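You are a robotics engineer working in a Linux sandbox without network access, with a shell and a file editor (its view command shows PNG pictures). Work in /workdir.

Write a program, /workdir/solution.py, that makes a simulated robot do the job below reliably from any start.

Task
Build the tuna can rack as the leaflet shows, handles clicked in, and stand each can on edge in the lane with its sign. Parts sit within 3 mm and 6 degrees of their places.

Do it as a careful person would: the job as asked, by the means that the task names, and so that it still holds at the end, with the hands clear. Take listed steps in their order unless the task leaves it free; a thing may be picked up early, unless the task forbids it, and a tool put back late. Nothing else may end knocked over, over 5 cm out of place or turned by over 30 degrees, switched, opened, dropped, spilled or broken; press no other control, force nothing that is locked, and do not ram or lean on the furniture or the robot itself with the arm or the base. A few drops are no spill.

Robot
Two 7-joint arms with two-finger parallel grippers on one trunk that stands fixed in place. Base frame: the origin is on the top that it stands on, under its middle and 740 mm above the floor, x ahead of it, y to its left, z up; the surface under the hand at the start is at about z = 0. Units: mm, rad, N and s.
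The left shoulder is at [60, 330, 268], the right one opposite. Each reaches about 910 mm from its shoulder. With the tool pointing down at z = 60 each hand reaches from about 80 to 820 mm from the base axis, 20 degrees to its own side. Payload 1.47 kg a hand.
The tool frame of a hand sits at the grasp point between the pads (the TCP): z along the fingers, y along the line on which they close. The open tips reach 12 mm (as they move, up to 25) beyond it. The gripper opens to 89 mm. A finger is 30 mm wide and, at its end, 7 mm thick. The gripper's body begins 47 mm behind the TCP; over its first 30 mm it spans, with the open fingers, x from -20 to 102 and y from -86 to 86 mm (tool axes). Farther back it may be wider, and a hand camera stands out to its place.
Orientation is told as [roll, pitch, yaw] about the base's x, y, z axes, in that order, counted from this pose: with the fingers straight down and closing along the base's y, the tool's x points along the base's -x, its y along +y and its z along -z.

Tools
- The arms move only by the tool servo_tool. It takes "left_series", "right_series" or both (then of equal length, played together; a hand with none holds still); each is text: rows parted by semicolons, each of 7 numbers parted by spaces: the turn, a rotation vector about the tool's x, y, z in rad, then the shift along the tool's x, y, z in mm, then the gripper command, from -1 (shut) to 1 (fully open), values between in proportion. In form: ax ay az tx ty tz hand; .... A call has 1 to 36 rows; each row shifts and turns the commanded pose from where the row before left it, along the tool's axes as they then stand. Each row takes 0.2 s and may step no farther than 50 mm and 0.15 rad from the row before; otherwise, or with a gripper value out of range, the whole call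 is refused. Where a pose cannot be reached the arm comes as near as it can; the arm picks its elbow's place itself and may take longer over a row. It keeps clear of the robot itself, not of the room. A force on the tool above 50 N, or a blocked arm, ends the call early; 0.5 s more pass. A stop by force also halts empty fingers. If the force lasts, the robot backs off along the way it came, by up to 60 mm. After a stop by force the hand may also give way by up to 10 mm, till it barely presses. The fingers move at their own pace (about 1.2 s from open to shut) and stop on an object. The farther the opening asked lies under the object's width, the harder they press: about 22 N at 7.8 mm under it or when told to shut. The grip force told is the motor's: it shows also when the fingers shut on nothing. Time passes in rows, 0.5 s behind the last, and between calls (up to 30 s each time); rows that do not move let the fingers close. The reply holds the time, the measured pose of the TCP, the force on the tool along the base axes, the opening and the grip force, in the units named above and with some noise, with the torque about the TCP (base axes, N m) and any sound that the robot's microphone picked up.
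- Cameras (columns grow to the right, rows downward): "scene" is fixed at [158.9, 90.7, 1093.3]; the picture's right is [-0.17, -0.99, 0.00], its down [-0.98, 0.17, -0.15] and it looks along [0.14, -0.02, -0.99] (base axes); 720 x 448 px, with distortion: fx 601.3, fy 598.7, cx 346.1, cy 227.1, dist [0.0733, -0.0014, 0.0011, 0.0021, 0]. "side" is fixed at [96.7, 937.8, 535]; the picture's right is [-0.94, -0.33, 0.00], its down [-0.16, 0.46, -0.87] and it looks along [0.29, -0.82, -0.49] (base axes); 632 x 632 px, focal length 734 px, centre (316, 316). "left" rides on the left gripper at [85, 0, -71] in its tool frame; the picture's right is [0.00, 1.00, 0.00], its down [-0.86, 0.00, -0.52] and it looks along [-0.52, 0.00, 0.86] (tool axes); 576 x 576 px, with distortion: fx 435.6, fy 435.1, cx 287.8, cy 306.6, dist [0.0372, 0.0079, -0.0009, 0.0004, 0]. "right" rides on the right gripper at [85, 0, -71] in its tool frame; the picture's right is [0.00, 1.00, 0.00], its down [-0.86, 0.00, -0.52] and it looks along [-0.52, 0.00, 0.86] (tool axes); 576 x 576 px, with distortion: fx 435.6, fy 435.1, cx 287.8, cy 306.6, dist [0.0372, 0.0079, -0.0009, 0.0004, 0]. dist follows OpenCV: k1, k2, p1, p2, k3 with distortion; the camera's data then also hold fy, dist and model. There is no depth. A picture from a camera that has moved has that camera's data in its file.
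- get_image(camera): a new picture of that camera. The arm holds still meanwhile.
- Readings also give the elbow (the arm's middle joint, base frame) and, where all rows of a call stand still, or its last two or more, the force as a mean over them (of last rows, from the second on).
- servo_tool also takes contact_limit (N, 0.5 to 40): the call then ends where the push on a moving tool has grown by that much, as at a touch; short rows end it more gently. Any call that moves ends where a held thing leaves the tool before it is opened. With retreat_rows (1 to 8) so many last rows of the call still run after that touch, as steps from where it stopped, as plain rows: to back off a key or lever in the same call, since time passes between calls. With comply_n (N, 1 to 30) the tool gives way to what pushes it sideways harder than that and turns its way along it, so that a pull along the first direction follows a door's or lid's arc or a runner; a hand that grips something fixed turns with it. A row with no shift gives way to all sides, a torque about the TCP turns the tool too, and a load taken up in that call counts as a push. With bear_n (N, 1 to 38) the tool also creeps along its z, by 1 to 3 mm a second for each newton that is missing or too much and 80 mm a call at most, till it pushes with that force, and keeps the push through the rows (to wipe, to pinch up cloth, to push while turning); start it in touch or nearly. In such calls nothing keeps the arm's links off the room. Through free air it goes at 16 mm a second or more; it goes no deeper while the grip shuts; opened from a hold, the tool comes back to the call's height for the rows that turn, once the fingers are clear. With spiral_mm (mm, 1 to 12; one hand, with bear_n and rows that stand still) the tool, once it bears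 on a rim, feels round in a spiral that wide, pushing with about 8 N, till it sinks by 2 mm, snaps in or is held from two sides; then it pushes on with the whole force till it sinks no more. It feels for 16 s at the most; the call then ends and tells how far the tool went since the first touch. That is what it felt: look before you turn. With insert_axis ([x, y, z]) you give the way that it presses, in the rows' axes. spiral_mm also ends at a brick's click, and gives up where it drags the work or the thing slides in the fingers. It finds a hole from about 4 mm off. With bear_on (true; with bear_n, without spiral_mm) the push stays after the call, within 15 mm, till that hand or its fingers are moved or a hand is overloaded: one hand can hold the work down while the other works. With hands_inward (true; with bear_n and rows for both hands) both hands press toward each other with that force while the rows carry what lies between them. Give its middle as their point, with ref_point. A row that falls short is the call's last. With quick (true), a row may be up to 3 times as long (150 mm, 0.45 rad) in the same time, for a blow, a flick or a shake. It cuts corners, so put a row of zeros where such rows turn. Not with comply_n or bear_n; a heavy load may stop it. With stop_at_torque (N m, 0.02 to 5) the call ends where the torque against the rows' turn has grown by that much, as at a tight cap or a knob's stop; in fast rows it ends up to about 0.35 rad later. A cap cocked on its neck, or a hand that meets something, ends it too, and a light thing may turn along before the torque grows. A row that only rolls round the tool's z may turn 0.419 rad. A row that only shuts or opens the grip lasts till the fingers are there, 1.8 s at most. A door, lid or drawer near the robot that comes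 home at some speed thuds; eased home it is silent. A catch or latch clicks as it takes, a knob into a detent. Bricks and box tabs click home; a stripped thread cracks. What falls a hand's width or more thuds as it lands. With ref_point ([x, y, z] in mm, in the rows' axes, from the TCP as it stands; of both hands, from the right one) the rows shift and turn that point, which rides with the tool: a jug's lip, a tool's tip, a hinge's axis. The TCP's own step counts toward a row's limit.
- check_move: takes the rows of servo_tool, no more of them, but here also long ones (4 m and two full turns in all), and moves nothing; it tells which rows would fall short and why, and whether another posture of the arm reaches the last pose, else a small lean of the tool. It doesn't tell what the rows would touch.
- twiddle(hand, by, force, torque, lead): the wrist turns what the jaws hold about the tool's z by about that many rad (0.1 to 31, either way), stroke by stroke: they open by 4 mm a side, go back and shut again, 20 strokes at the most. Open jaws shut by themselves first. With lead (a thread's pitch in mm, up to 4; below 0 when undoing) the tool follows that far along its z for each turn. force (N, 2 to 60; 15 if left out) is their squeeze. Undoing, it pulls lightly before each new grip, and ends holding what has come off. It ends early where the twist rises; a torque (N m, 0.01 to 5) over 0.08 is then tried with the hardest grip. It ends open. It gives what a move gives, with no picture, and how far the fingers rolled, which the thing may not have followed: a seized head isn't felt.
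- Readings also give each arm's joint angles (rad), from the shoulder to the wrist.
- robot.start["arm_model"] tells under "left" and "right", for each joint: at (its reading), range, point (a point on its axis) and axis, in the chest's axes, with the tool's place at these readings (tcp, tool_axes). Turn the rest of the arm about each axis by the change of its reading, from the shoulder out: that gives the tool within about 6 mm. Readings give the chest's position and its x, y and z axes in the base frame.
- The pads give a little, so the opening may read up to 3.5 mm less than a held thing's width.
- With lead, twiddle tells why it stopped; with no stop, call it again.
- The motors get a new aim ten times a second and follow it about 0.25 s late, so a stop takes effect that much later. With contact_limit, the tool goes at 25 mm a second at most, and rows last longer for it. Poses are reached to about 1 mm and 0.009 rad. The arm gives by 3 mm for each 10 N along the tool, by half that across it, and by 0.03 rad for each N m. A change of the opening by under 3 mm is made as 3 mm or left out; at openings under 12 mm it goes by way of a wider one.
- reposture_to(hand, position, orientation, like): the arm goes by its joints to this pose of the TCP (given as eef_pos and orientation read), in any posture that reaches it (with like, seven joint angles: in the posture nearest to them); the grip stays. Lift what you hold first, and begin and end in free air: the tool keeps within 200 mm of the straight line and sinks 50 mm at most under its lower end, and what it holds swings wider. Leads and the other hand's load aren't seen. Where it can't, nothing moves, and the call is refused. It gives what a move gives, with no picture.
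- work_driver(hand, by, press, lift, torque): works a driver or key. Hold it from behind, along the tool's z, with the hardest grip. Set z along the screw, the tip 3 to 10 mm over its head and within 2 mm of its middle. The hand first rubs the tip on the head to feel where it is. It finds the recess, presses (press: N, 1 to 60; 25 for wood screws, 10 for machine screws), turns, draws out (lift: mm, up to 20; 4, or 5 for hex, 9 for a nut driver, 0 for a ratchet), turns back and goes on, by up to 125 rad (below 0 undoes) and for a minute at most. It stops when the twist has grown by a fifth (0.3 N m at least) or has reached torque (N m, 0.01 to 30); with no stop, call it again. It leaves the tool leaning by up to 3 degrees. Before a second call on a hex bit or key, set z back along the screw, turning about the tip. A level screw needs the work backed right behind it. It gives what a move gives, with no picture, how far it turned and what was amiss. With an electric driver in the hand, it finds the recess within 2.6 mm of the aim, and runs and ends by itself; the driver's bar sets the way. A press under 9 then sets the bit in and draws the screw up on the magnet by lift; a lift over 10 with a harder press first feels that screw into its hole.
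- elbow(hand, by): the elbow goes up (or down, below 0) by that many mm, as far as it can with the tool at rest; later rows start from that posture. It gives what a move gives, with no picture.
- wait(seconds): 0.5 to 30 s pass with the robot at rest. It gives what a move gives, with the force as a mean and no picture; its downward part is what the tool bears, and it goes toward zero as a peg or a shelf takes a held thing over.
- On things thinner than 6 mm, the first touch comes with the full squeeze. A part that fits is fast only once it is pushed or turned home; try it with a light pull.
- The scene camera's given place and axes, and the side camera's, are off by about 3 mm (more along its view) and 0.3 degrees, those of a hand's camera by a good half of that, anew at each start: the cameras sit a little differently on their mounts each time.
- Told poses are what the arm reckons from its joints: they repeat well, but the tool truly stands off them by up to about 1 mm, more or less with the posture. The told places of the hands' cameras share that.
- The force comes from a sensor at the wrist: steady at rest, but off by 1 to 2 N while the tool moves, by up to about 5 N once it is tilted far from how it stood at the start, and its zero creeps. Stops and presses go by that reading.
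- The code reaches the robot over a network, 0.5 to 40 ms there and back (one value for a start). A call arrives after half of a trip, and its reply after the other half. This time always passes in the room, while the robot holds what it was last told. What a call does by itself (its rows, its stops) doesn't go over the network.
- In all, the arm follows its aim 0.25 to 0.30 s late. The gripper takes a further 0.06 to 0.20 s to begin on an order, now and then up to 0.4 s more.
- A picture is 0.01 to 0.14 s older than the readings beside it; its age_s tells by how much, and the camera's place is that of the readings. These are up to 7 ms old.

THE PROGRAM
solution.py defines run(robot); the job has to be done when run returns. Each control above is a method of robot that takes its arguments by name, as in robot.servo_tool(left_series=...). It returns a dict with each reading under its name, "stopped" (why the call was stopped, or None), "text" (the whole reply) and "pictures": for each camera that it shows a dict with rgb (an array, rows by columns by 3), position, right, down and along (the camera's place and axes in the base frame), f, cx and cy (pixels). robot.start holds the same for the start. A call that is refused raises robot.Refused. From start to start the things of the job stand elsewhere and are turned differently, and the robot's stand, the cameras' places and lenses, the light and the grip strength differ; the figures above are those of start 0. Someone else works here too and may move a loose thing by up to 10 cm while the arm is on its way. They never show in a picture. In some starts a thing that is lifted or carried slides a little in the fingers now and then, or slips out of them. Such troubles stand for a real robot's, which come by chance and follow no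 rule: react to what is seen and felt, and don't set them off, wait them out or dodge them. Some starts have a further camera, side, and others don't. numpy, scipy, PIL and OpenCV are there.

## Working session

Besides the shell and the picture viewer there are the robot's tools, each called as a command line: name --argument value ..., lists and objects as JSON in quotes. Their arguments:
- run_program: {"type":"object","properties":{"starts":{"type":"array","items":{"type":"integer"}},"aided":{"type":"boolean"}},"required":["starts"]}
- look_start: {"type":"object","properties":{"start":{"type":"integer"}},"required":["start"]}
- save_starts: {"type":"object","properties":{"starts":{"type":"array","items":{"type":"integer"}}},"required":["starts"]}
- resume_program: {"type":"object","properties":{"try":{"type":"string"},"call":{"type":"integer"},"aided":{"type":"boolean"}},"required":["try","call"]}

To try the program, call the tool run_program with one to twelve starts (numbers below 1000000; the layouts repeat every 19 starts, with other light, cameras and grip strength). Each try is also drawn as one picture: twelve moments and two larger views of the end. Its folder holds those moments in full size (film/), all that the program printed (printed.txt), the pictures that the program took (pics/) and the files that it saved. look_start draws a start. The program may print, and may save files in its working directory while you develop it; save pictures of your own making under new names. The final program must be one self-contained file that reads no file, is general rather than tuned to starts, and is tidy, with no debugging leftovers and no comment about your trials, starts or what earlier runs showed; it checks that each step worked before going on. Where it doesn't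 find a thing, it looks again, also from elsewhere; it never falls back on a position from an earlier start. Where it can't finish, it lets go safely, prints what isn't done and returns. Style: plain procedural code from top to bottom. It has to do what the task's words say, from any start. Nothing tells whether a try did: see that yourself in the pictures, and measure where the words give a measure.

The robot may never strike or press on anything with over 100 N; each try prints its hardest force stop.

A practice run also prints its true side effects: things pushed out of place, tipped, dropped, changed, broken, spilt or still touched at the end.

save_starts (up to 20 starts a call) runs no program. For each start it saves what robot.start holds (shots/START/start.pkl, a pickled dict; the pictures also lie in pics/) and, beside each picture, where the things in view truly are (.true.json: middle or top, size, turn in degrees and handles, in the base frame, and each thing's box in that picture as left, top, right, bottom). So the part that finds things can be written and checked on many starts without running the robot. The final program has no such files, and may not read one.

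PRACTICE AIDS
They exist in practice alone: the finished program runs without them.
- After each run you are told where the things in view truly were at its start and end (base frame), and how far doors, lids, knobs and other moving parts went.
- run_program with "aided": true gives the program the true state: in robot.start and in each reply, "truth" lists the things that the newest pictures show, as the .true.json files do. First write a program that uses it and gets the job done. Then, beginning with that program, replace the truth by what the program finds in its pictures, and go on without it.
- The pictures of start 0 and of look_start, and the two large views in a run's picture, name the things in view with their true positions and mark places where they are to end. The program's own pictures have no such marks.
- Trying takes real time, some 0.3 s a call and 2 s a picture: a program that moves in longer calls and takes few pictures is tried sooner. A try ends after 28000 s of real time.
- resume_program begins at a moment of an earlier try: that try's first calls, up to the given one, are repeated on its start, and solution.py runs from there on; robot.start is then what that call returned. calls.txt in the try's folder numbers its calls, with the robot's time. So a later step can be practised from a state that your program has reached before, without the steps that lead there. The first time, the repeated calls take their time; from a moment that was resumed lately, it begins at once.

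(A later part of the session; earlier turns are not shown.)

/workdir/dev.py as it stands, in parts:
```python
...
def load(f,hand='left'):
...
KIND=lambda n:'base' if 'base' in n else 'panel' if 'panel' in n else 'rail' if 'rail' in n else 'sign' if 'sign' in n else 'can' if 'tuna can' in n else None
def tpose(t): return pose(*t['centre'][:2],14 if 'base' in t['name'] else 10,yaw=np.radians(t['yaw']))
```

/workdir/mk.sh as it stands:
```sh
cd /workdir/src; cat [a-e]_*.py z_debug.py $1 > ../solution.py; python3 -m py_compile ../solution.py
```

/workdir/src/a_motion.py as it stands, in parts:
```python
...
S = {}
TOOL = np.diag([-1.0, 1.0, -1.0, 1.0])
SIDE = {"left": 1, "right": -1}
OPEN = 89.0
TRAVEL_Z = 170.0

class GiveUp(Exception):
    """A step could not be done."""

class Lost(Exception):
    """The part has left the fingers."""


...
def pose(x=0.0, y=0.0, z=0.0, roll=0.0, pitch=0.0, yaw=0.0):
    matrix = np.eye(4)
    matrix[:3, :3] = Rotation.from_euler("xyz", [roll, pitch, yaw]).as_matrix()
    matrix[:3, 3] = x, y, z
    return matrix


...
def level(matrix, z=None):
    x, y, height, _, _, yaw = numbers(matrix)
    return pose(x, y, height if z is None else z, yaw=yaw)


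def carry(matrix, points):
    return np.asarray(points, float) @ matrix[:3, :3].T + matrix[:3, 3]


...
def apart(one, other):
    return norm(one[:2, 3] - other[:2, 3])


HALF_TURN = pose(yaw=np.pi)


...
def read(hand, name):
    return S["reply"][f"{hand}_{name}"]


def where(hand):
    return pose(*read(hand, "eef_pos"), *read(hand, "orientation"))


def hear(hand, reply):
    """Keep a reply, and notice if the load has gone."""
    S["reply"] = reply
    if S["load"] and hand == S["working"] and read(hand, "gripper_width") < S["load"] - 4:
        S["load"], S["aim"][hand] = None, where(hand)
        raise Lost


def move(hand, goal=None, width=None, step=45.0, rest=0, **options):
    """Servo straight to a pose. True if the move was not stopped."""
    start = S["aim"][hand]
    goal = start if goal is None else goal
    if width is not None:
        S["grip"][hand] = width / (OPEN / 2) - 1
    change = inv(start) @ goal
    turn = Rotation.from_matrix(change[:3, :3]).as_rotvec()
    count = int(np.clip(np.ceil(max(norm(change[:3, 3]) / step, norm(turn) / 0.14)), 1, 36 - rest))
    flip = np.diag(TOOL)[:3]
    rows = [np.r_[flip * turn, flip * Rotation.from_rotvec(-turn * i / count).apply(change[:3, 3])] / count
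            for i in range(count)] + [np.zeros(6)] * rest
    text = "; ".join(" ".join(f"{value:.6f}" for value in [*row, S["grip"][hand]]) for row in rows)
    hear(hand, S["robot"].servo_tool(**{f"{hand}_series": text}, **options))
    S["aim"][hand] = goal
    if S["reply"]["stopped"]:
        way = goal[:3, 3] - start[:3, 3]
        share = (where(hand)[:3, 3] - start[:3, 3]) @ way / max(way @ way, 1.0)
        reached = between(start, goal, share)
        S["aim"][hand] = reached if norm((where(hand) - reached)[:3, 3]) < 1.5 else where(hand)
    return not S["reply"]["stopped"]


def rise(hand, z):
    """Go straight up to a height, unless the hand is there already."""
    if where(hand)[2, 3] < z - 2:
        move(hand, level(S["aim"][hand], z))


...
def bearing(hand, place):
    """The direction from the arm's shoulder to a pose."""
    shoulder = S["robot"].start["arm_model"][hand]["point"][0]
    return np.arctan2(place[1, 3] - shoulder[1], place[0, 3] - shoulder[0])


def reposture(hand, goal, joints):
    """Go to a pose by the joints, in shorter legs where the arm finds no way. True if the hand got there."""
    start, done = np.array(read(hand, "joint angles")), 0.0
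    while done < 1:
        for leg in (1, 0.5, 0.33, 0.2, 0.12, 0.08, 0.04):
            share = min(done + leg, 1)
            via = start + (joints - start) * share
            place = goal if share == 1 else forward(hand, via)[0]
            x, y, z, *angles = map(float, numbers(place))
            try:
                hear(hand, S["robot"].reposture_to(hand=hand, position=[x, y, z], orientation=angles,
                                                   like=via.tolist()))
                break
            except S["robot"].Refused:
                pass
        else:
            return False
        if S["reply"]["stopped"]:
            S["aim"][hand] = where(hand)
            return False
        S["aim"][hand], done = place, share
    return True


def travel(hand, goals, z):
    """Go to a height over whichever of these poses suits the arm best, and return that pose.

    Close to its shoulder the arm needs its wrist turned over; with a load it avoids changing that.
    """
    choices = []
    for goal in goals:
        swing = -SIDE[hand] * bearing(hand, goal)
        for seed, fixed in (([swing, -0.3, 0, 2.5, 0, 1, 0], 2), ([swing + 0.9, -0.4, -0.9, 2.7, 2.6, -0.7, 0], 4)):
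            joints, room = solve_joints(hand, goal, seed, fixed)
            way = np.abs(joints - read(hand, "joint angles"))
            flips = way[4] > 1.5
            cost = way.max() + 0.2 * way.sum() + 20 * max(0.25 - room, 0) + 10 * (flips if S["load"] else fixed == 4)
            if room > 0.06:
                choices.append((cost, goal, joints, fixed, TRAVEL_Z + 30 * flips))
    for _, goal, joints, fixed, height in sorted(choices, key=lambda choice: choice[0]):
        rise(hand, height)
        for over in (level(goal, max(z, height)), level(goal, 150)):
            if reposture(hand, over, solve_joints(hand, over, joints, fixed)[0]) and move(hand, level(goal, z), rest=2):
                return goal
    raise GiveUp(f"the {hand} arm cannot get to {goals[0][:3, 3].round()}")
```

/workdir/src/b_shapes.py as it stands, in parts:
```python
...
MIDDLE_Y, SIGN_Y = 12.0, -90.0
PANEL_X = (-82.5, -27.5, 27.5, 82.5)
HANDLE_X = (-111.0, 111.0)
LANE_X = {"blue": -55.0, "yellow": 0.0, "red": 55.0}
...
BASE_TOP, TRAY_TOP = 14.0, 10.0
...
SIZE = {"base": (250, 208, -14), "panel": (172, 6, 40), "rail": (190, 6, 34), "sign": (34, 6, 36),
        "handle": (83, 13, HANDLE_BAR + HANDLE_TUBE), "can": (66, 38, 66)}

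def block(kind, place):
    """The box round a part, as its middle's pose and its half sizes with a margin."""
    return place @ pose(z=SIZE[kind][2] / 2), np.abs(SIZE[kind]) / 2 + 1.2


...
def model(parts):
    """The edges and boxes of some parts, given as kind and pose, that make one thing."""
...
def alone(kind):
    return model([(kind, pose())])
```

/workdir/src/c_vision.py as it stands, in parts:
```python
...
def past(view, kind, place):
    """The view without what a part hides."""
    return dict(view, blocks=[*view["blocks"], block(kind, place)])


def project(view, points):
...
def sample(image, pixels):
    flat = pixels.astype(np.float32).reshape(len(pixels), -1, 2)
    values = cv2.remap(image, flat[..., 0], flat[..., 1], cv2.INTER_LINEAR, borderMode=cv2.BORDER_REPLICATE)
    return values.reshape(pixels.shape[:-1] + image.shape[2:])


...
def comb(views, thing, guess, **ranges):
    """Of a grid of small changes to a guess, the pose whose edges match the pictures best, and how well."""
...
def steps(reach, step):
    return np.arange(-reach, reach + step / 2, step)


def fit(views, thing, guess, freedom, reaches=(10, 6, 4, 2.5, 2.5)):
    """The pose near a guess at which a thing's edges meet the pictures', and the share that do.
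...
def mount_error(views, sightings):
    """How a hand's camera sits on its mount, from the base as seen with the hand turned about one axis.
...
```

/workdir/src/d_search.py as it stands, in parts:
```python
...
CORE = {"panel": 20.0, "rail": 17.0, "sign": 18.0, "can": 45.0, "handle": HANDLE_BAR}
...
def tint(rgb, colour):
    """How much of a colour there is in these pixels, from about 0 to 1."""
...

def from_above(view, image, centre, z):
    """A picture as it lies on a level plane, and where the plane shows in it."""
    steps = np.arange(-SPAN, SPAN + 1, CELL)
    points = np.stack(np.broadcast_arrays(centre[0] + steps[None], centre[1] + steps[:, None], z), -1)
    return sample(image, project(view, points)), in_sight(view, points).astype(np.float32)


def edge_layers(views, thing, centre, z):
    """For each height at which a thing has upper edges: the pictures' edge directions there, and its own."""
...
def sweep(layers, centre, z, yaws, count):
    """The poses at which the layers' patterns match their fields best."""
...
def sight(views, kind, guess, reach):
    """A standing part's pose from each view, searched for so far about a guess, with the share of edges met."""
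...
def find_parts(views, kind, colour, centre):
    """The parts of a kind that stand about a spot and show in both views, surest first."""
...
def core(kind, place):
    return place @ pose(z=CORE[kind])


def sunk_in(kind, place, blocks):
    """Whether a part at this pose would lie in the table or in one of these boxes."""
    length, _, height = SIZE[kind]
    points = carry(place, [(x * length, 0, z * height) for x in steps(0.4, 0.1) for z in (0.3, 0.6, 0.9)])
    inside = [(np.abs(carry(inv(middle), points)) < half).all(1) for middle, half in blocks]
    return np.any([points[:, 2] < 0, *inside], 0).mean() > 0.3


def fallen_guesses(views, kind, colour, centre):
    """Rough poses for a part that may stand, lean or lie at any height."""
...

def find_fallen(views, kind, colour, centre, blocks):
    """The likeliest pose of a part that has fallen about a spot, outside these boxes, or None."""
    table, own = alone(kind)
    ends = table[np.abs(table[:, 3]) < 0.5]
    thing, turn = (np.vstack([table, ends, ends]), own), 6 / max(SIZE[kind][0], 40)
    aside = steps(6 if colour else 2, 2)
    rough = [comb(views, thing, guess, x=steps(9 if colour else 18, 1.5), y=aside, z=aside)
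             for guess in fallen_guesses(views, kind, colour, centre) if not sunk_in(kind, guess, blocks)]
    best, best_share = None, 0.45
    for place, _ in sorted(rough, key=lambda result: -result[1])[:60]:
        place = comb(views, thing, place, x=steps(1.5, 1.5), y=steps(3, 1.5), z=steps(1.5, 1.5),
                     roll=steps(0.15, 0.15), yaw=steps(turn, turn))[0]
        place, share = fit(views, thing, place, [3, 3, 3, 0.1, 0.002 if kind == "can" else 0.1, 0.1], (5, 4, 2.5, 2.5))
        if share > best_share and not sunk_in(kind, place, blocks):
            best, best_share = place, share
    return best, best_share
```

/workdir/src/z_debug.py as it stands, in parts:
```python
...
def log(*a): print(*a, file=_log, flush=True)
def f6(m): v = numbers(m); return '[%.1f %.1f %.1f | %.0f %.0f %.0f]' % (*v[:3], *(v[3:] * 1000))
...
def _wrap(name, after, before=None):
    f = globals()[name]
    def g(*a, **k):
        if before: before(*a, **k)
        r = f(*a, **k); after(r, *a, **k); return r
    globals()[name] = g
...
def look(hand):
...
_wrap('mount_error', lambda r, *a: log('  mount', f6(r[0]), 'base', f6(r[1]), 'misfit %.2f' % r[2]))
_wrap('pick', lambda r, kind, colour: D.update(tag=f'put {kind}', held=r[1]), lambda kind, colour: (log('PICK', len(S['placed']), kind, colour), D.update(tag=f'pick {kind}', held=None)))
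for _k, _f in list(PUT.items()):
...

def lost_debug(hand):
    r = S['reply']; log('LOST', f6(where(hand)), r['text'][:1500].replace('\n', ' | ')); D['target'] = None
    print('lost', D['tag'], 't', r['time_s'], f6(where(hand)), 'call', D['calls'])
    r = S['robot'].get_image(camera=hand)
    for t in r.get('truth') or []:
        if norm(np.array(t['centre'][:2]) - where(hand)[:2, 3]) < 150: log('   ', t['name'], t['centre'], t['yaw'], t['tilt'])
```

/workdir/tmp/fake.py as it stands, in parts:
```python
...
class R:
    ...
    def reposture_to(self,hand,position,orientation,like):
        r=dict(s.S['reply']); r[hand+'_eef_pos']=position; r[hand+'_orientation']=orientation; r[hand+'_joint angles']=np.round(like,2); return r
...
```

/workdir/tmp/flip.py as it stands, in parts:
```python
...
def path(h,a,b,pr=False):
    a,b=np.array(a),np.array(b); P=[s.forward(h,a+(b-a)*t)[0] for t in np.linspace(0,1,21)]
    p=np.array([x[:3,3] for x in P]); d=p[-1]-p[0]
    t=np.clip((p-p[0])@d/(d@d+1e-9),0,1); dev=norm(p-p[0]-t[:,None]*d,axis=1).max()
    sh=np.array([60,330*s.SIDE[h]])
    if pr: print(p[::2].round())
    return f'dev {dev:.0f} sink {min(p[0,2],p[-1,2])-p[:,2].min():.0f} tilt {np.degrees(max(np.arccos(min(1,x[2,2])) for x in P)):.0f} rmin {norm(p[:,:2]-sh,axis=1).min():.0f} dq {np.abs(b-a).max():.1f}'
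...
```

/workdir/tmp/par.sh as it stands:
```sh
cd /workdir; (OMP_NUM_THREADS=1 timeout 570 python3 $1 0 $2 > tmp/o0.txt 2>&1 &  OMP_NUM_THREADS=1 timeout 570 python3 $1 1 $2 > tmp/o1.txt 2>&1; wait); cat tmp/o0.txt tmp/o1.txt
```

```bash
cd /workdir && cp -r src keep/src_022 && python3 - <<'E'
import re
a=open('src/a_motion.py').read()
a=a.replace('''class Lost(Exception):
    """The part has left the fingers."""
''','''class OutOfReach(GiveUp):
    """An arm cannot get to a pose."""


class Lost(Exception):
    """A hand no longer has its part."""
''')
a=a.replace('''def hear(hand, reply):
    """Keep a reply, and notice if the load has gone."""
    S["reply"] = reply
    if S["load"] and hand == S["working"] and read(hand, "gripper_width") < S["load"] - 4:
        S["load"], S["aim"][hand] = None, where(hand)
        raise Lost
''','''def hear(reply):
    """Keep a reply, and notice a click or a load that has gone."""
    S["reply"] = reply
    S["clicked"] |= "snap" in reply.get("heard", "")
    for hand, thickness in S["load"].items():
        if read(hand, "gripper_width") < thickness - 4:
            raise Lost(hand)
''')
a=a.replace('hear(hand, S["robot"].servo_tool','hear(S["robot"].servo_tool')
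a=a.replace('''                hear(hand, S["robot"].reposture_to(hand=hand, position=[x, y, z], orientation=angles,
                                                   like=via.tolist()))''','''                hear(S["robot"].reposture_to(hand=hand, position=[x, y, z], orientation=angles, like=via.tolist()))''')
a=a.replace('''            cost = way.max() + 0.2 * way.sum() + 20 * max(0.25 - room, 0) + 10 * (flips if S["load"] else fixed == 4)
''','''            cost = way.max() + 0.2 * way.sum() + 20 * max(0.25 - room, 0)
            cost += 10 * (flips if hand in S["load"] else fixed == 4)
''')
a=a.replace('raise GiveUp(f"the {hand} arm cannot','raise OutOfReach(f"the {hand} arm cannot')
a=a.replace('''HALF_TURN = pose(yaw=np.pi)
''','''QUARTER = np.pi / 2
HALF_TURN = pose(yaw=np.pi)
''')
open('src/a_motion.py','w').write(a)

d=open('src/d_search.py').read()
i=d.index('def find_fallen')
d=d[:i]+'''def find_fallen(views, kind, colour, centre, blocks):
    """The poses in which a fallen part may lie about a spot, outside these boxes, surest first."""
    table, own = alone(kind)
    ends = table[np.abs(table[:, 3]) < 0.5]
    thing, turn = (np.vstack([table, ends, ends]), own), 6 / max(SIZE[kind][0], 40)
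    aside = steps(6 if colour else 2, 2)
    rough = [comb(views, thing, guess, x=steps(9 if colour else 18, 1.5), y=aside, z=aside)
             for guess in fallen_guesses(views, kind, colour, centre) if not sunk_in(kind, guess, blocks)]
    sightings = []
    for place, _ in sorted(rough, key=lambda result: -result[1])[:80]:
        place = comb(views, thing, place, x=steps(1.5, 1.5), y=steps(3, 1.5), z=steps(1.5, 1.5),
                     roll=steps(0.15, 0.15), yaw=steps(turn, turn))[0]
        freedom = [3, 3, 3, 0.1, 0.002 if kind == "can" else 0.1, 0.1]
        sightings.append(fit(views, thing, place, freedom, (5, 4, 2.5, 2.5)))
    found = []
    for place, share in sorted(sightings, key=lambda sighting: -sighting[1]):
        if share > 0.45 and not sunk_in(kind, place, blocks + [block(kind, other, 12) for other in found]):
            found.append(place)
    return found[:3]
'''
open('src/d_search.py','w').write(d)

b=open('src/b_shapes.py').read()
b=b.replace('''def block(kind, place):
    """The box round a part, as its middle's pose and its half sizes with a margin."""
    return place @ pose(z=SIZE[kind][2] / 2), np.abs(SIZE[kind]) / 2 + 1.2''','''def block(kind, place, margin=1.2):
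    """The box round a part, as its middle's pose and its half sizes."""
    return place @ pose(z=SIZE[kind][2] / 2), np.abs(SIZE[kind]) / 2 + margin''')
open('src/b_shapes.py','w').write(b)
E
cat > src/e_job.py <<'E'


# ---------------------------------------------------------------- the rack

SIDE_SPOT = {"left": (330.0, 410.0), "right": (330.0, -200.0)}
MIDDLE_SPOT = (320.0, 100.0)


def rack():
    """The base with all that is in it. The cans may roll, so they only count for what they hide."""
    table, blocks = model([("base", pose())] + [part for part in S["placed"] if part[0] != "can"])
    return table, blocks + [block(kind, spot, 3) for kind, spot in S["placed"] if kind == "can"]


def over_base(points, margin=0.0):
    return (np.abs(carry(inv(S["base"]), points)[:, :2]) < np.array(SIZE["base"][:2]) / 2 + margin).all(1).any()


def sight_base(view, guess, reach=4.0):
    thing = rack()
    place = comb([view], thing, guess, x=steps(reach, reach / 4), y=steps(reach, reach / 4),
                 z=steps(2 * reach - 8, 2.7), yaw=steps(reach, reach / 3) / 200)[0]
    return fit([view], thing, place, [3, 3, 3, 0.005, 0.005, 0.03], (6, 4, 2.5, 2.5))


def find_base(hand, held=None):
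    """Look for the base from above: where it was last, then from other sides and over other spots."""
    x, y = MIDDLE_SPOT if S["base"] is None else S["base"][:2, 3]
    for dx, dy, turn in ((0, 0, 90), (0, 0, 270), (0, 0, 180), (0, 150, 90), (0, -150, 270), (60, 0, 180)):
        spot = pose(x + dx, y + dy, 300)
        travel(hand, [spot @ pose(yaw=bearing(hand, spot) + np.radians(turn)) @ pose(-60)], 300)
        view = look(hand)
        if held:
            view = past(view, held[0], view["hand"] @ held[1])
        guesses = sweep(edge_layers([view], rack(), spot[:2, 3], BASE_TOP), spot[:2, 3], BASE_TOP,
                        np.radians(range(0, 360, 2)), 8)
        place, share = max((sight_base(view, guess) for guess in guesses), key=lambda seen: seen[1], default=(0, 0))
        if share > 0.52:
            S["base"] = level(place, BASE_TOP)
            return
    raise GiveUp("the base is not to be seen")


def park(hand):
    spot = pose(330, 380 * SIDE[hand], 250)
    travel(hand, [spot @ pose(yaw=QUARTER), spot @ pose(yaw=-QUARTER)], 250)


def take_turn(hand):
    """Clear the other hand away for this one."""
    if S["working"] != hand:
        park(OTHER[hand])
        S["working"] = hand


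def calibrate(hand):
    """Learn how the hand's camera sits, by looking at the base with the hand turned three ways."""
    take_turn(hand)
    for attempt in range(4):
        if attempt or S["base"] is None:
            find_base(hand)
        base, views, seen = S["base"], [], []
        for turn in np.radians((60, 180, 300)):
            at = pose(*base[:2, 3], TRAVEL_Z, yaw=bearing(hand, base) + turn)
            if views:
                move(hand, at, rest=2)
            else:
                travel(hand, [at], TRAVEL_Z)
            views.append(look(hand))
            seen.append(sight_base(views[-1], base, 8.0))
        mount, base, misfit = mount_error(views, [place for place, _ in seen])
        if misfit < 3 and min(share for _, share in seen) > 0.55:
            S["mount"][hand], S["base"] = mount, base
            return
    raise GiveUp(f"the {hand} camera's views of the base do not agree")


# ---------------------------------------------------------------- taking a standing part

GRIP_AT = {"panel": pose(-5, 0, 44), "rail": pose(-7, 0, 38), "sign": pose(0, 0, 41),
           "handle": pose(0, 0, 61), "can": pose(0, 0, 68)}
THICK = {"panel": 6.0, "rail": 6.0, "sign": 6.0, "handle": 12.0, "can": 38.0}
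FINGER_TIP = 25.5


def hand_for(spot):
    hand = "left" if spot[1] > 0 else "right"
    take_turn(hand)
    return hand


def survey(hand, spot, z, back, turns):
    """Pictures of a stretch of the table from several sides."""
    move(hand, width=OPEN)
    middle, views = pose(*spot), []
    for turn in np.radians(turns) + bearing(hand, middle):
        travel(hand, [middle @ pose(z=z, yaw=turn) @ pose(-back)], z)
        views.append(look(hand))
    return views


def holding(hand, thickness):
    return -4 < read(hand, "gripper_width") - thickness < 2 and read(hand, "finger_force") > 8


def grasp(hand, thickness):
    """Shut the fingers. True if they hold something this thick."""
    move(hand, width=0)
    if holding(hand, thickness):
        S["load"][hand] = thickness
    return hand in S["load"]


def let_go(hand, gap):
    S["load"].pop(hand, None)
    move(hand, width=min(read(hand, "gripper_width") + gap, OPEN))


def take(hand, kind, guess, colour=None):
    """Look at a standing part from close by, grip it and lift it. Gives its pose in the hand, or None."""
    length, _, height = SIZE[kind]
    z, opening = guess[2, 3], THICK[kind] + 18
    move(hand, level(S["aim"][hand], max(S["aim"][hand][2, 3], z + height + 55)))
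    move(hand, width=OPEN)
    if kind == "rail":
        travel(hand, [guess @ pose(yaw=turn) @ pose(-20) for turn in (QUARTER, -QUARTER)], z + 160)
        (place, share), = sight([look(hand)], kind, guess, 10)
        if share < 0.45:
            return None
        guess = level(place, z)
    back = pose(-max(length / 2 - 70, 0)) @ GRIP_AT[kind]
    guess = travel(hand, [guess @ back, guess @ HALF_TURN @ back], z + height + 55) @ inv(back)
    view = look(hand)
    (place, share), = sight([view], kind, guess, 6)
    if share < 0.42 or (colour in LANE_X and colour_of(view, kind, place) != colour):
        return None
    if kind == "rail":
        place = place @ pose((inv(place) @ guess)[0, 3])
    place = level(place, z)
    grip = place @ GRIP_AT[kind]
    move(hand, level(grip, z + height + 35), width=opening)
    move(hand, width=opening)
    if move(hand, grip, contact_limit=6) and grasp(hand, THICK[kind]):
        held = inv(where(hand)) @ place
        move(hand, grip @ pose(z=20), step=10)
        if holding(hand, THICK[kind]):
            return pose(held[0, 3], 0, held[2, 3])
        move(hand, grip, contact_limit=3)
    S["load"].clear()
    move(hand, width=opening)
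    return None


def fetch_standing(kind, colour, spot):
    """Take one of the parts that stand on a tray about a spot. Gives hand and pose in it, or None."""
    hand = hand_for(spot)
    if spot not in S["surveys"]:
        S["surveys"][spot] = survey(hand, spot, 340, 100, (90, -90)), {}
    views, stock = S["surveys"][spot]
    if (kind, colour) not in stock:
        stock[kind, colour] = [place for place in find_parts(views, kind, colour, spot)
                               if not over_base([place[:3, 3]])]
    while stock[kind, colour]:
        held = take(hand, kind, stock[kind, colour].pop(0), colour)
        if held is not None:
            return hand, held
    del S["surveys"][spot]
    return None


# ---------------------------------------------------------------- taking a fallen part

SHOVES = ((65, 0), (0, 35), (0, -45), (-70, 0), (50, 30))


def grips_on(kind):
    """The ways to grip a part, each with its width there: by its faces, or across it where it lies."""
    length, _, height = SIZE[kind]
    along = (0, 28, -28, 70, -70, 55, -55) if length > 100 else (0,)
    if kind == "sign":
        across = [(pose(0, 19, 10, roll=-QUARTER) @ pose(yaw=QUARTER), length)]
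    elif kind == "handle":
        across = [(pose(x, 17, 22, roll=-QUARTER) @ pose(yaw=QUARTER), THICK[kind]) for x in (35, -35)]
    else:
        across = [(pose(x, 19, height / 2, roll=-QUARTER), height) for x in along[::-1]]
    return [(pose(x) @ GRIP_AT[kind], THICK[kind]) for x in along] + across


def grab(hand, kind, place):
    """Feel for a grip on a part that stands, leans or lies, and lift it. Gives its pose in the hand, or None."""
    if place[2, 1] < 0:
        place = place @ HALF_TURN
    for grip, width in grips_on(kind):
        if (place @ grip)[2, 2] < 0.7:
            continue
        try:
            goal = travel(hand, [place @ grip, place @ grip @ HALF_TURN], 140)
        except OutOfReach:
            continue
        move(hand, width=width + 11)
        above = goal @ pose(z=80)
        if move(hand, above, contact_limit=5) and move(hand, goal @ pose(z=18), step=4, contact_limit=4):
            if not move(hand, goal, step=2, contact_limit=3):
                move(hand, S["aim"][hand] @ pose(z=1))
            if (inv(goal) @ where(hand))[2, 3] < 6 and grasp(hand, width):
                held = inv(S["aim"][hand]) @ place
                if move(hand, pose(z=80) @ S["aim"][hand], step=4, contact_limit=10):
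                    return held
                move(hand, goal, contact_limit=3)
        S["load"].clear()
        move(hand, width=width + 11)
        move(hand, above, step=20, contact_limit=10)
    return None


def shove(hand, kind, place, along, aside):
    """Press the shut fingers lightly on a fallen part and drag it to a freer place."""
    middle = level(core(kind, place))
    if middle[:2, 0] @ middle[:2, 3] < 0:
        middle = middle @ HALF_TURN
    top = travel(hand, [middle, middle @ HALF_TURN], 140) @ pose(z=FINGER_TIP)
    move(hand, width=0)
    if move(hand, top @ pose(z=12), step=4, contact_limit=4):
        move(hand, top @ pose(z=-3), step=2, contact_limit=3)
    move(hand, S["aim"][hand] @ pose(z=-1.2))
    move(hand, pose(*middle[:3, :2] @ [along, aside]) @ S["aim"][hand], step=4, contact_limit=10)


def hand_over(giver, kind, held):
    """Turn a part that is gripped across upright, and take it by its faces with the other hand."""
    taker = OTHER[giver]
    upright = pose(340, -40 * SIDE[giver], 200, yaw=QUARTER - QUARTER * SIDE[giver])
    flat, turned = upright @ pose(roll=QUARTER) @ inv(held), upright @ inv(held)
    x = inv(held)[0, 3]
    shift = {"sign": pose(z=12), "handle": pose(-np.copysign(5, x))}.get(kind, pose(x - np.copysign(60, x)))
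    travel(giver, [flat], flat[2, 3])
    move(giver, turned, rest=2)
    S["working"] = taker
    grip = travel(taker, [upright @ shift @ turn @ GRIP_AT[kind] for turn in (pose(), HALF_TURN)], 330)
    move(taker, width=THICK[kind] + 18)
    if not (move(taker, grip, contact_limit=5) and grasp(taker, THICK[kind])):
        raise Lost(giver)
    let_go(giver, 12)
    move(giver, turned @ pose(z=40), step=10)
    move(taker, level(grip, 330), step=20)
    move(giver, pose(0, 150 * SIDE[giver]) @ S["aim"][giver])
    move(giver, pose(0, 220 * SIDE[giver]) @ flat)
    park(giver)
    return taker, inv(grip) @ upright


def fetch_fallen(kind, colour, spot, base_only=False):
    """Take a part that has fallen about a spot. Gives hand and pose in it, or None."""
    for along, aside in SHOVES:
        hand = hand_for(spot)
        shoulder = np.array(S["robot"].start["arm_model"][hand]["point"][0][:2])
        spot = shoulder + (spot - shoulder) * max(1, 250 / norm(spot - shoulder))
        views = survey(hand, spot, 280, 70, (90, 180, 270))
        blocks = [(S["base"] @ middle, half) for middle, half in rack()[1]]
        if kind == "sign":
            blocks += [block("can", place, 5) for place in find_parts(views[::2], "can", colour, spot)]
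        line = [(x * SIZE[kind][0], 0, CORE[kind]) for x in steps(0.5, 0.1)]
        places = [place for place in find_fallen(views, kind, colour, spot, blocks)
                  if not base_only or over_base(carry(place, line), 15)]
        if not places:
            break
        S["surveys"].clear()
        for place in places:
            held = grab(hand, kind, place)
            if held is not None:
                return (hand, held) if held[2, 2] > 0.5 else hand_over(hand, kind, held)
        shove(hand, kind, places[0], along, aside)
        spot = places[0][:2, 3]
    return None


def clear_base(kind, colour, spot):
    return fetch_fallen(kind, colour, spot, base_only=True)


def pick(kind, colour, dropped):
    """Find a part and take it, looking ever farther for it.

    What has just dropped on the base comes first, then what stands, which makes room round what lies.
    Gives the hand, the part's pose in it, and whether that pose is sure.
    """
    home = "right" if kind in ("sign", "can") else "left"
    x, y = SIDE_SPOT[home]
    drops = [spot for other, spot in S["drops"][::-1] if other == kind]
    farther = [(x, y), (x + 80, y + 80), (x - 80, y), (x + 80, y - 80), MIDDLE_SPOT, SIDE_SPOT[OTHER[home]], (x, y)]
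    searches = ([(clear_base, spot) for spot in drops[:dropped]] + [(fetch_standing, (x, y))] * 2
                + [(fetch_fallen, spot) for spot in drops]
                + [(fetch, spot) for spot in farther for fetch in (fetch_fallen, fetch_standing)])
    for fetch, spot in searches:
        try:
            taken = fetch(kind, colour, spot)
            if taken:
                return *taken, fetch is fetch_standing
        except OutOfReach:
            if S["load"]:
                raise
    raise GiveUp(f"found no {kind} to take")


# ---------------------------------------------------------------- placing

SIDEWAYS = (0, 0.5, -0.5, 0, 1.0, -1.0, 1.6, -1.6)
HOPS = (0, 1.3, -1.3, 2.6, -2.6, 3.9, -3.9)
ROUND = ((0, 0), (1, 0), (-1, 0), (0, 1), (0, -1), (2, 0), (-2, 0), (1, 1), (-1, -1), (1, -1), (-1, 1), (0, 2), (0, -2))
IN_HAND = {"handle": [1, 0.3, 0.3, 0.03, 0.003, 0.005], "rail": [0.1, 0.5, 0.1, 0.002, 0.001, 0.004]}


def height_over(hand, held, target):
    return (inv(target) @ where(hand) @ held)[2, 3]


def flat_beside(kind, spot):
    """A flat place near a part's spot on which it can stand; for a rail, the panels' tops."""
    inward = -np.copysign(16, spot[1, 3])
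    shift = {"panel": pose(14), "sign": pose(0, -8.5), "handle": pose(0, 10), "rail": pose(10, inward, 32)}[kind]
    return S["base"] @ shift @ level(spot, 0)


def slide_felt(hand, held, flat):
    """Stand the held part on a flat place, and tell how much lower it hangs than thought."""
    if move(hand, flat @ pose(z=14) @ inv(held), contact_limit=5):
        move(hand, flat @ pose(z=-4) @ inv(held), step=2, contact_limit=3)
    return height_over(hand, held, flat)


def take_again(hand, kind, place):
    held = take(hand, kind, level(place))
    if held is None:
        raise Lost(hand)
    return held


def regrip(hand, kind, flat):
    """Take a fresh grip on the part that stands on a flat place. Gives its pose in the hand."""
    if kind != "handle":
        let_go(hand, 7)
        move(hand, S["aim"][hand] @ pose(z=35), step=8)
        return take_again(hand, kind, flat)
    let_go(hand, 4)
    grip = max((flat @ turn @ GRIP_AT[kind] for turn in (pose(), HALF_TURN)),
               key=lambda grip: grip[:3, 0] @ where(hand)[:3, 0])
    move(hand, grip, step=4, contact_limit=5)
    if not grasp(hand, THICK[kind]):
        raise Lost(hand)
    return inv(GRIP_AT[kind])


def slot_in(hand, kind, held, target):
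    """Dip a plate's near corner into its slot, slide it to the slot's end, level it and lower it."""
    half, rim = SIZE[kind][0] / 2, -(inv(S["base"]) @ target)[2, 3]

    def corner(x, y, z, lift=5.8):
        return target @ pose(x - half, y, z, pitch=-lift / (2 * half)) @ pose(half) @ inv(held)

    for y in SIDEWAYS:
        if not move(hand, corner(3.5, y, rim + 4), contact_limit=15):
            return False
        if move(hand, corner(3.5, y, rim - 3.5), step=2, contact_limit=4):
            move(hand, corner(-2.5, y, rim - 3.5), step=1, contact_limit=2.5)
            x = (inv(target) @ S["aim"][hand] @ held @ pose(-half))[0, 3] + half
            if move(hand, corner(x, y, 2.5, 0), step=0.5, contact_limit=10):
                move(hand, corner(x + 0.6, y, -3, 0), step=1.5, contact_limit=6)
                if height_over(hand, held, target) < 2.5:
                    return True
        move(hand, S["aim"][hand] @ pose(z=4))
    return False


def lap_on(hand, kind, held, target):
    """Lower a rail into the panels' notches, and hop along until its own notches take the panels."""
    for y in HOPS[:5]:
        if not move(hand, target @ pose(0, y, 34) @ inv(held), contact_limit=15):
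            return False
        for x in HOPS + (0,):
            move(hand, level(target @ pose(x, y) @ inv(held), S["aim"][hand][2, 3]))
            move(hand, target @ pose(x, y, 7) @ inv(held), step=2, contact_limit=5)
            height = height_over(hand, held, target)
            if height < 11:
                return True
            move(hand, S["aim"][hand] @ pose(z=3))
            if height > 22:
                break
        else:
            return True
    return False


def click_in(hand, kind, held, target):
    """Feel a handle's pins into their holes and push until it clicks."""
    for x, y in ROUND:
        move(hand, S["aim"][hand] @ pose(z=3))
        move(hand, target @ pose(0.9 * x, 0.9 * y, 12) @ inv(held), contact_limit=15)
        move(hand, target @ pose(0.9 * x, 0.9 * y, -3) @ inv(held), step=2, contact_limit=5)
        if height_over(hand, held, target) < 7:
            move(hand, S["aim"][hand] @ pose(z=-12), step=2, contact_limit=18)
            return True
    return False


def set_down(hand, kind, held, target):
    """Lower a can into its lane, at the other end if a can has rolled into the way."""
    across = 2 * (MIDDLE_Y - (inv(S["base"]) @ target)[1, 3])
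    hover = S["aim"][hand][2, 3]
    for shift in (0, across):
        spot = pose(*S["base"][:3, 1] * shift) @ target
        move(hand, level(spot @ inv(held), hover))
        move(hand, spot @ pose(z=-3) @ inv(held), step=4, contact_limit=4)
        if height_over(hand, held, spot) < 12:
            return True
        move(hand, level(S["aim"][hand], hover))
    return False


def press_home(hand, kind, target, force):
    """Push on a part's top with shut fingers, and tell how much too high it sits."""
    top = target @ pose(z=SIZE[kind][2] + FINGER_TIP)
    move(hand, top @ pose(z=22), step=10)
    move(hand, width=0)
    move(hand, top @ pose(z=-3 - force / 3), step=3, contact_limit=force)
    height = (inv(top) @ where(hand))[2, 3]
    move(hand, top @ pose(z=30), width=20)
    return height


PUT = {"panel": slot_in, "sign": slot_in, "rail": lap_on, "handle": click_in, "can": set_down}


def sight_held(view, kind, held):
    freedom = IN_HAND.get(kind, [1.5, 0.5, 0.1, 0.002, 0.001, 0.004])
    place, share = fit([view], alone(kind), view["hand"] @ held, freedom)
    return inv(view["hand"]) @ place, share


def put(hand, kind, held, sure, spot):
    """Carry a part to its spot on the base, put it in and check that it sits."""
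    top = BASE_TOP + max([0] + [place[2, 3] + SIZE[other][2] for other, place in S["placed"]])
    doubt, S["clicked"] = 0.5, False
    for _ in range(10):
        hover = max(top + 20, 60) - held[2, 3]
        options = [S["base"] @ spot @ turn @ inv(held) for turn in (pose(), HALF_TURN)]
        turned = spot if travel(hand, options, hover) is options[0] else spot @ HALF_TURN
        view = look(hand)
        seen = sight_held(view, kind, held)[0] if sure else held
        base, share = sight_base(past(view, kind, view["hand"] @ seen), S["base"])
        if share < doubt:
            find_base(hand, (kind, held))
            doubt = 0.35
            continue
        S["base"] = level(base)
        target = S["base"] @ turned
        if kind != "can":
            flat = flat_beside(kind, turned)
            move(hand, level(flat @ inv(seen), hover))
            slide = slide_felt(hand, seen, flat)
            if slide > 2 or not sure:
                held, sure = regrip(hand, kind, flat), True
                continue
            seen = seen @ pose(z=-slide)
            move(hand, S["aim"][hand] @ pose(z=4))
        if not PUT[kind](hand, kind, seen, target):
            sure = kind == "can"
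            continue
        if kind == "can":
            let_go(hand, 5)
            move(hand, S["aim"][hand] @ pose(z=30), step=10)
            return
        let_go(hand, 8)
        height = press_home(hand, kind, target, 35 if kind == "handle" and not S["clicked"] else 8)
        if height < 1.5 or S["clicked"]:
            return
        held = take_again(hand, kind, target @ pose(z=height + 1))
    raise GiveUp(f"the {kind} does not go in")


# ---------------------------------------------------------------- the job

def leaflet_steps():
    """Kind, colour and pose on the base of each part, in the leaflet's order."""
    return ([("panel", None, pose(x, MIDDLE_Y, -8, yaw=QUARTER)) for x in PANEL_X]
            + [("rail", None, pose(0, MIDDLE_Y + y, 2)) for y in (-74.5, 74.5)]
            + [("handle", "dark", pose(x, MIDDLE_Y, -9, yaw=QUARTER)) for x in HANDLE_X]
            + [("sign", colour, pose(x, SIGN_Y, -9)) for colour, x in LANE_X.items()]
            + [("can", colour, pose(x * 1.02, MIDDLE_Y + y, yaw=QUARTER))
               for colour, x in LANE_X.items() for y in (34.5, -34.5)])


def begin(robot):
    S.clear()
    S.update(robot=robot, reply=robot.start, base=None, placed=[], surveys={}, drops=[], working=None, load={},
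             clicked=False, mount={hand: pose() for hand in SIDE}, grip={hand: 1.0 for hand in SIDE})
    S["aim"] = {hand: where(hand) for hand in SIDE}


def empty_hands():
    """Set down what the hands still hold where they are, open them and draw them back."""
    loaded = [hand for hand, thickness in S["load"].items() if holding(hand, thickness)]
    S["load"].clear()
    for hand in (S["working"], OTHER[S["working"]]):
        S["aim"][hand] = where(hand)
        if hand in loaded:
            move(hand, level(where(hand)), contact_limit=10)
            move(hand, level(where(hand), 20), step=4, contact_limit=4)
        let_go(hand, 12)
        if hand == S["working"]:
            rise(hand, TRAVEL_Z)
        else:
            park(hand)


def build_in(kind, colour, spot):
    """Fetch one part and put it in, starting over if it slips out of the fingers."""
    for attempt in range(6):
        try:
            hand, held, sure = pick(kind, colour, attempt > 0)
            put(hand, kind, held, sure, spot)
            S["placed"].append((kind, spot))
            return
        except Lost as loss:
            S["drops"].append((kind, tuple(where(loss.args[0])[:2, 3])))
            S["surveys"].clear()
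            empty_hands()
    raise GiveUp(f"the {kind} keeps slipping")


def run(robot):
    begin(robot)
    try:
        for hand in ("right", "left"):
            calibrate(hand)
        for kind, colour, spot in leaflet_steps():
            build_in(kind, colour, spot)
        park(S["working"])
        print("The rack is built and filled.")
    except (GiveUp, robot.Refused) as trouble:
        undone = [f"{colour or ''} {kind}".strip() for kind, colour, _ in leaflet_steps()[len(S["placed"]):]]
        print(f"Stopped: {trouble}. Not put in: {', '.join(undone) or 'nothing'}.")
        try:
            empty_hands()
            park(S["working"])
        except (GiveUp, robot.Refused):
            print("The arms could not be parked.")
E
python3 - <<'E'
a=open('/workdir/src/a_motion.py').read()
a=a.replace('''SIDE = {"left": 1, "right": -1}
''','''SIDE = {"left": 1, "right": -1}
OTHER = {"left": "right", "right": "left"}
''')
open('/workdir/src/a_motion.py','w').write(a)
d=open('/workdir/src/d_search.py').read()
d=d.replace('''def from_above(''','''def colour_of(view, kind, place):
    """Which lane's colour the top of a standing sign or can has."""
    length, width, height = SIZE[kind]
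    top = [(x * length, y * width, height - 70 * x * x * (kind == "can")) for x in steps(0.3, 0.05) for y in (-0.2, 0.2)]
    pixels = sample(view["image"], project(view, carry(place, top)))
    return max(LANE_X, key=lambda colour: tint(pixels, colour).mean())


def from_above(''',1)
open('/workdir/src/d_search.py','w').write(d)
E
cat > tmp/t13.py <<'E'
import sys; sys.path.insert(0,'/workdir')
from dev import *
old=lambda: model([("base", pose())] + S["placed"])
new=rack
for d in sorted(glob.glob('runs/01[89]_start*'))[int(sys.argv[1])::2]:
  o=[];c=[]
  for f in sorted(glob.glob(f'{d}/v*.pkl')):
    m=pickle.load(open(f,'rb'))
    if m['tag']=='put can' and len(m['placed'])>11 and m['held'] is not None:
        v=load(f[:-4]); S['placed']=m['placed']; v=past(v,'can',v['hand']@m['held']); r=[]
        for rack in (old,new):
            p,s=sight_base(v,m['base']); bad=max(sight_base(v,m['base']@pose(*e,yaw=y))[1] for e,y in (((20,0),0),((0,20),0),((-55,3),0),((0,-15),.1)))
            r+=[s,bad]
        o.append('%.2f/%.2f>%.2f/%.2f'%tuple(r))
    if m['tag'] in('pick can','pick sign') and m['hand'][2,3]<140 and m['truth']:
        kind=m['tag'][5:]; v=load(f[:-4])
        t=min((t for t in m['truth'] if KIND(t['name'])==kind),key=lambda t:norm(t['centre'][:2]-m['hand'][:2,3]))
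        (p,s),=sight([v],kind,tpose(t),6)
        want={'b':'blue','o':'yellow','c':'red'}[t['name'][0]]
        c.append('.' if colour_of(v,kind,p)==want else kind+want)
  if o: print(d[-2:],*o,''.join(c))
E
sh tmp/par.sh tmp/t13.py
```

```text
20 0.60/0.44>0.60/0.44 0.49/0.38>0.49/0.38 0.63/0.37>0.63/0.37 0.48/0.38>0.48/0.38 0.60/0.43>0.60/0.43 0.61/0.35>0.61/0.35 0.61/0.42>0.61/0.42 0.53/0.38>0.53/0.38 0.62/0.35>0.62/0.35 0.52/0.42>0.52/0.42 0.60/0.47>0.60/0.47 0.59/0.34>0.59/0.34 0.61/0.46>0.61/0.46 .........
26 0.71/0.47>0.71/0.47 0.66/0.43>0.66/0.43 0.70/0.47>0.70/0.47 0.59/0.50>0.59/0.50 0.72/0.47>0.72/0.47 0.75/0.36>0.75/0.36 0.73/0.52>0.73/0.52 .........
33 0.68/0.47>0.68/0.47 0.60/0.44>0.60/0.44 0.70/0.41>0.70/0.41 0.59/0.45>0.59/0.45 0.63/0.45>0.63/0.45 0.70/0.40>0.70/0.40 0.63/0.46>0.63/0.46 0.62/0.48>0.62/0.48 0.69/0.40>0.69/0.40 0.60/0.47>0.60/0.47 0.65/0.52>0.65/0.52 0.69/0.39>0.69/0.39 0.66/0.53>0.66/0.53 .........
29 0.57/0.29>0.57/0.29 0.64/0.37>0.64/0.37 0.50/0.32>0.50/0.32 0.70/0.36>0.70/0.36 0.52/0.41>0.52/0.41 .........
43 0.67/0.48>0.67/0.48 0.64/0.43>0.64/0.43 0.67/0.47>0.67/0.47 0.61/0.49>0.61/0.49 0.67/0.53>0.67/0.53 .........
50 0.64/0.45>0.64/0.45 0.61/0.43>0.61/0.43 0.64/0.45>0.64/0.45 0.61/0.48>0.61/0.48 0.64/0.50>0.64/0.50 .........
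23 0.64/0.32>0.64/0.32 0.67/0.35>0.67/0.35 0.59/0.43>0.59/0.43 0.75/0.45>0.75/0.45 0.59/0.43>0.59/0.43 0.63/0.34>0.63/0.34 0.58/0.48>0.58/0.48 0.73/0.42>0.73/0.42 0.60/0.48>0.60/0.48 .........
37 0.53/0.27>0.53/0.27 0.60/0.37>0.60/0.37 0.53/0.27>0.53/0.27 0.57/0.34>0.57/0.34 0.57/0.35>0.57/0.35 0.57/0.35>0.57/0.35 0.47/0.35>0.47/0.35 0.57/0.36>0.57/0.36 0.47/0.34>0.47/0.34 0.67/0.38>0.67/0.38 0.58/0.36>0.58/0.36 0.67/0.38>0.67/0.38 0.47/0.36>0.47/0.36 0.59/0.36>0.59/0.36 0.49/0.37>0.49/0.37 .........
41 0.73/0.47>0.73/0.47 0.63/0.44>0.63/0.44 0.67/0.47>0.67/0.47 0.62/0.51>0.62/0.51 0.65/0.49>0.65/0.49 .........
47 0.61/0.46>0.61/0.46 0.59/0.45>0.59/0.45 0.61/0.43>0.61/0.43 0.58/0.52>0.58/0.52 0.64/0.41>0.64/0.41 .........
53 0.64/0.43>0.64/0.43 0.55/0.44>0.55/0.44 0.61/0.44>0.61/0.44 0.58/0.47>0.58/0.47 0.61/0.48>0.61/0.48 .........
```

```bash
cd /workdir && python3 - <<'E'
e=open('src/e_job.py').read()
e=e.replace('doubt, S["clicked"] = 0.5, False','doubt, S["clicked"] = 0.47, False')
e=e.replace('''        if share < doubt:
            find_base(hand, (kind, held))
            doubt = 0.35''','''        if share < doubt + 0.03 * apart(base, S["base"]):
            find_base(hand, (kind, held))
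            doubt = 0.28''')
open('src/e_job.py','w').write(e)
z=open('src/z_debug.py').read()
z=z.replace("_wrap('pick', lambda r, kind, colour: D.update(tag=f'put {kind}', held=r[1]), lambda kind, colour: (","_wrap('pick', lambda r, kind, colour, d: D.update(tag=f'put {kind}', held=r[1]), lambda kind, colour, d: (")
z=z[:z.index('def lost_debug')]+'''def _lost():
    hand = S['working']; r = S['reply']; log('LOST', f6(where(hand)), r['stopped'], r.get('heard')); D['target'] = None
    print('lost', len(S['placed']), D['tag'], 't', r['time_s'], where(hand)[:3, 3].round(), 'call', D['calls'])
_wrap('empty_hands', lambda r: None, _lost)
def _fallen(r, vs, kind, *a):
    for p in r: log('  fallen', kind, f6(p), 'core', core(kind, p)[:3, 3].round(1))
    for t in D['now']:
        if kind in t['name'] and kind != 'can': log('     true', t['centre'], t['yaw'], t['tilt'])
    print('fallen', kind, [(*core(kind, p)[:3, 3].round().astype(int).tolist(), round(np.degrees(np.arccos(p[2, 2])))) for p in r], 'call', D['calls'])
_wrap('find_fallen', _fallen)
_wrap('grab', lambda r, *a: (log('  grabbed', r is not None and f6(r)), print(' grab', r is not None and inv(r)[:3, 3].round())), lambda *a: log(' GRAB'))
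_wrap('shove', lambda r, *a: None, lambda *a: (log(' SHOVE', a[3:]), print(' shove', a[3:])))
_wrap('hand_over', lambda r, *a: print(' handed'), lambda *a: log(' HAND OVER'))
_wrap('regrip', lambda r, *a: None, lambda *a: (log(' REGRIP'), print(' regrip', len(S['placed']))))
_wrap('find_base', lambda r, *a: None, lambda *a: (log(' FIND BASE'), S['base'] is not None and print(' find_base', len(S['placed']))))
if True:
    _build, _cal = build_in, calibrate
    def calibrate(hand):
        if 'RESUME' not in globals(): _cal(hand)
    def build_in(kind, colour, spot):
        D['step'] = D.get('step', -1) + 1
        if D['step'] >= len(S['placed']): _build(kind, colour, spot)
'''
open('src/z_debug.py','w').write(z)
E
cat > src/ex11.py <<'E'

_steps, _put = leaflet_steps, put
LAST = 6
def leaflet_steps(): return _steps()[:LAST]
def put(hand, kind, held, sure, spot):
    if 'rng' not in D:
        st = S['robot'].start; D['rng'] = np.random.default_rng(int(abs(st['left_eef_pos'][0] * 1000 + st['right_eef_pos'][1] * 10)) + SEED)
        D['inject'] = {int(D['rng'].integers(a, b)) for a, b in RANGES}
    rng = D['rng']
    if len(S['placed']) in D['inject']:
        D['inject'].remove(len(S['placed']))
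        at = where(hand); f = rng.choice([0, 0.15, 0.4, 0.9], p=[.4, .3, .15, .15]); z = 170 if f else rng.uniform(125, 170)
        move(hand, level(at, z)); goal = level(at, z); goal[:2, 3] += f * (S['base'] - at)[:2, 3]
        move(hand, goal @ pose(yaw=rng.uniform(-1, 1) * f * 0.7, roll=rng.choice([-.2, .2])))
        S['load'].clear(); move(hand, width=THICK[kind] + 18)
        raise Lost(hand)
    _put(hand, kind, held, sure, spot)
SEED, RANGES = 0, ((0, 4), (4, 6))
E
sh mk.sh ex11.py
```

```text
(no output)
```

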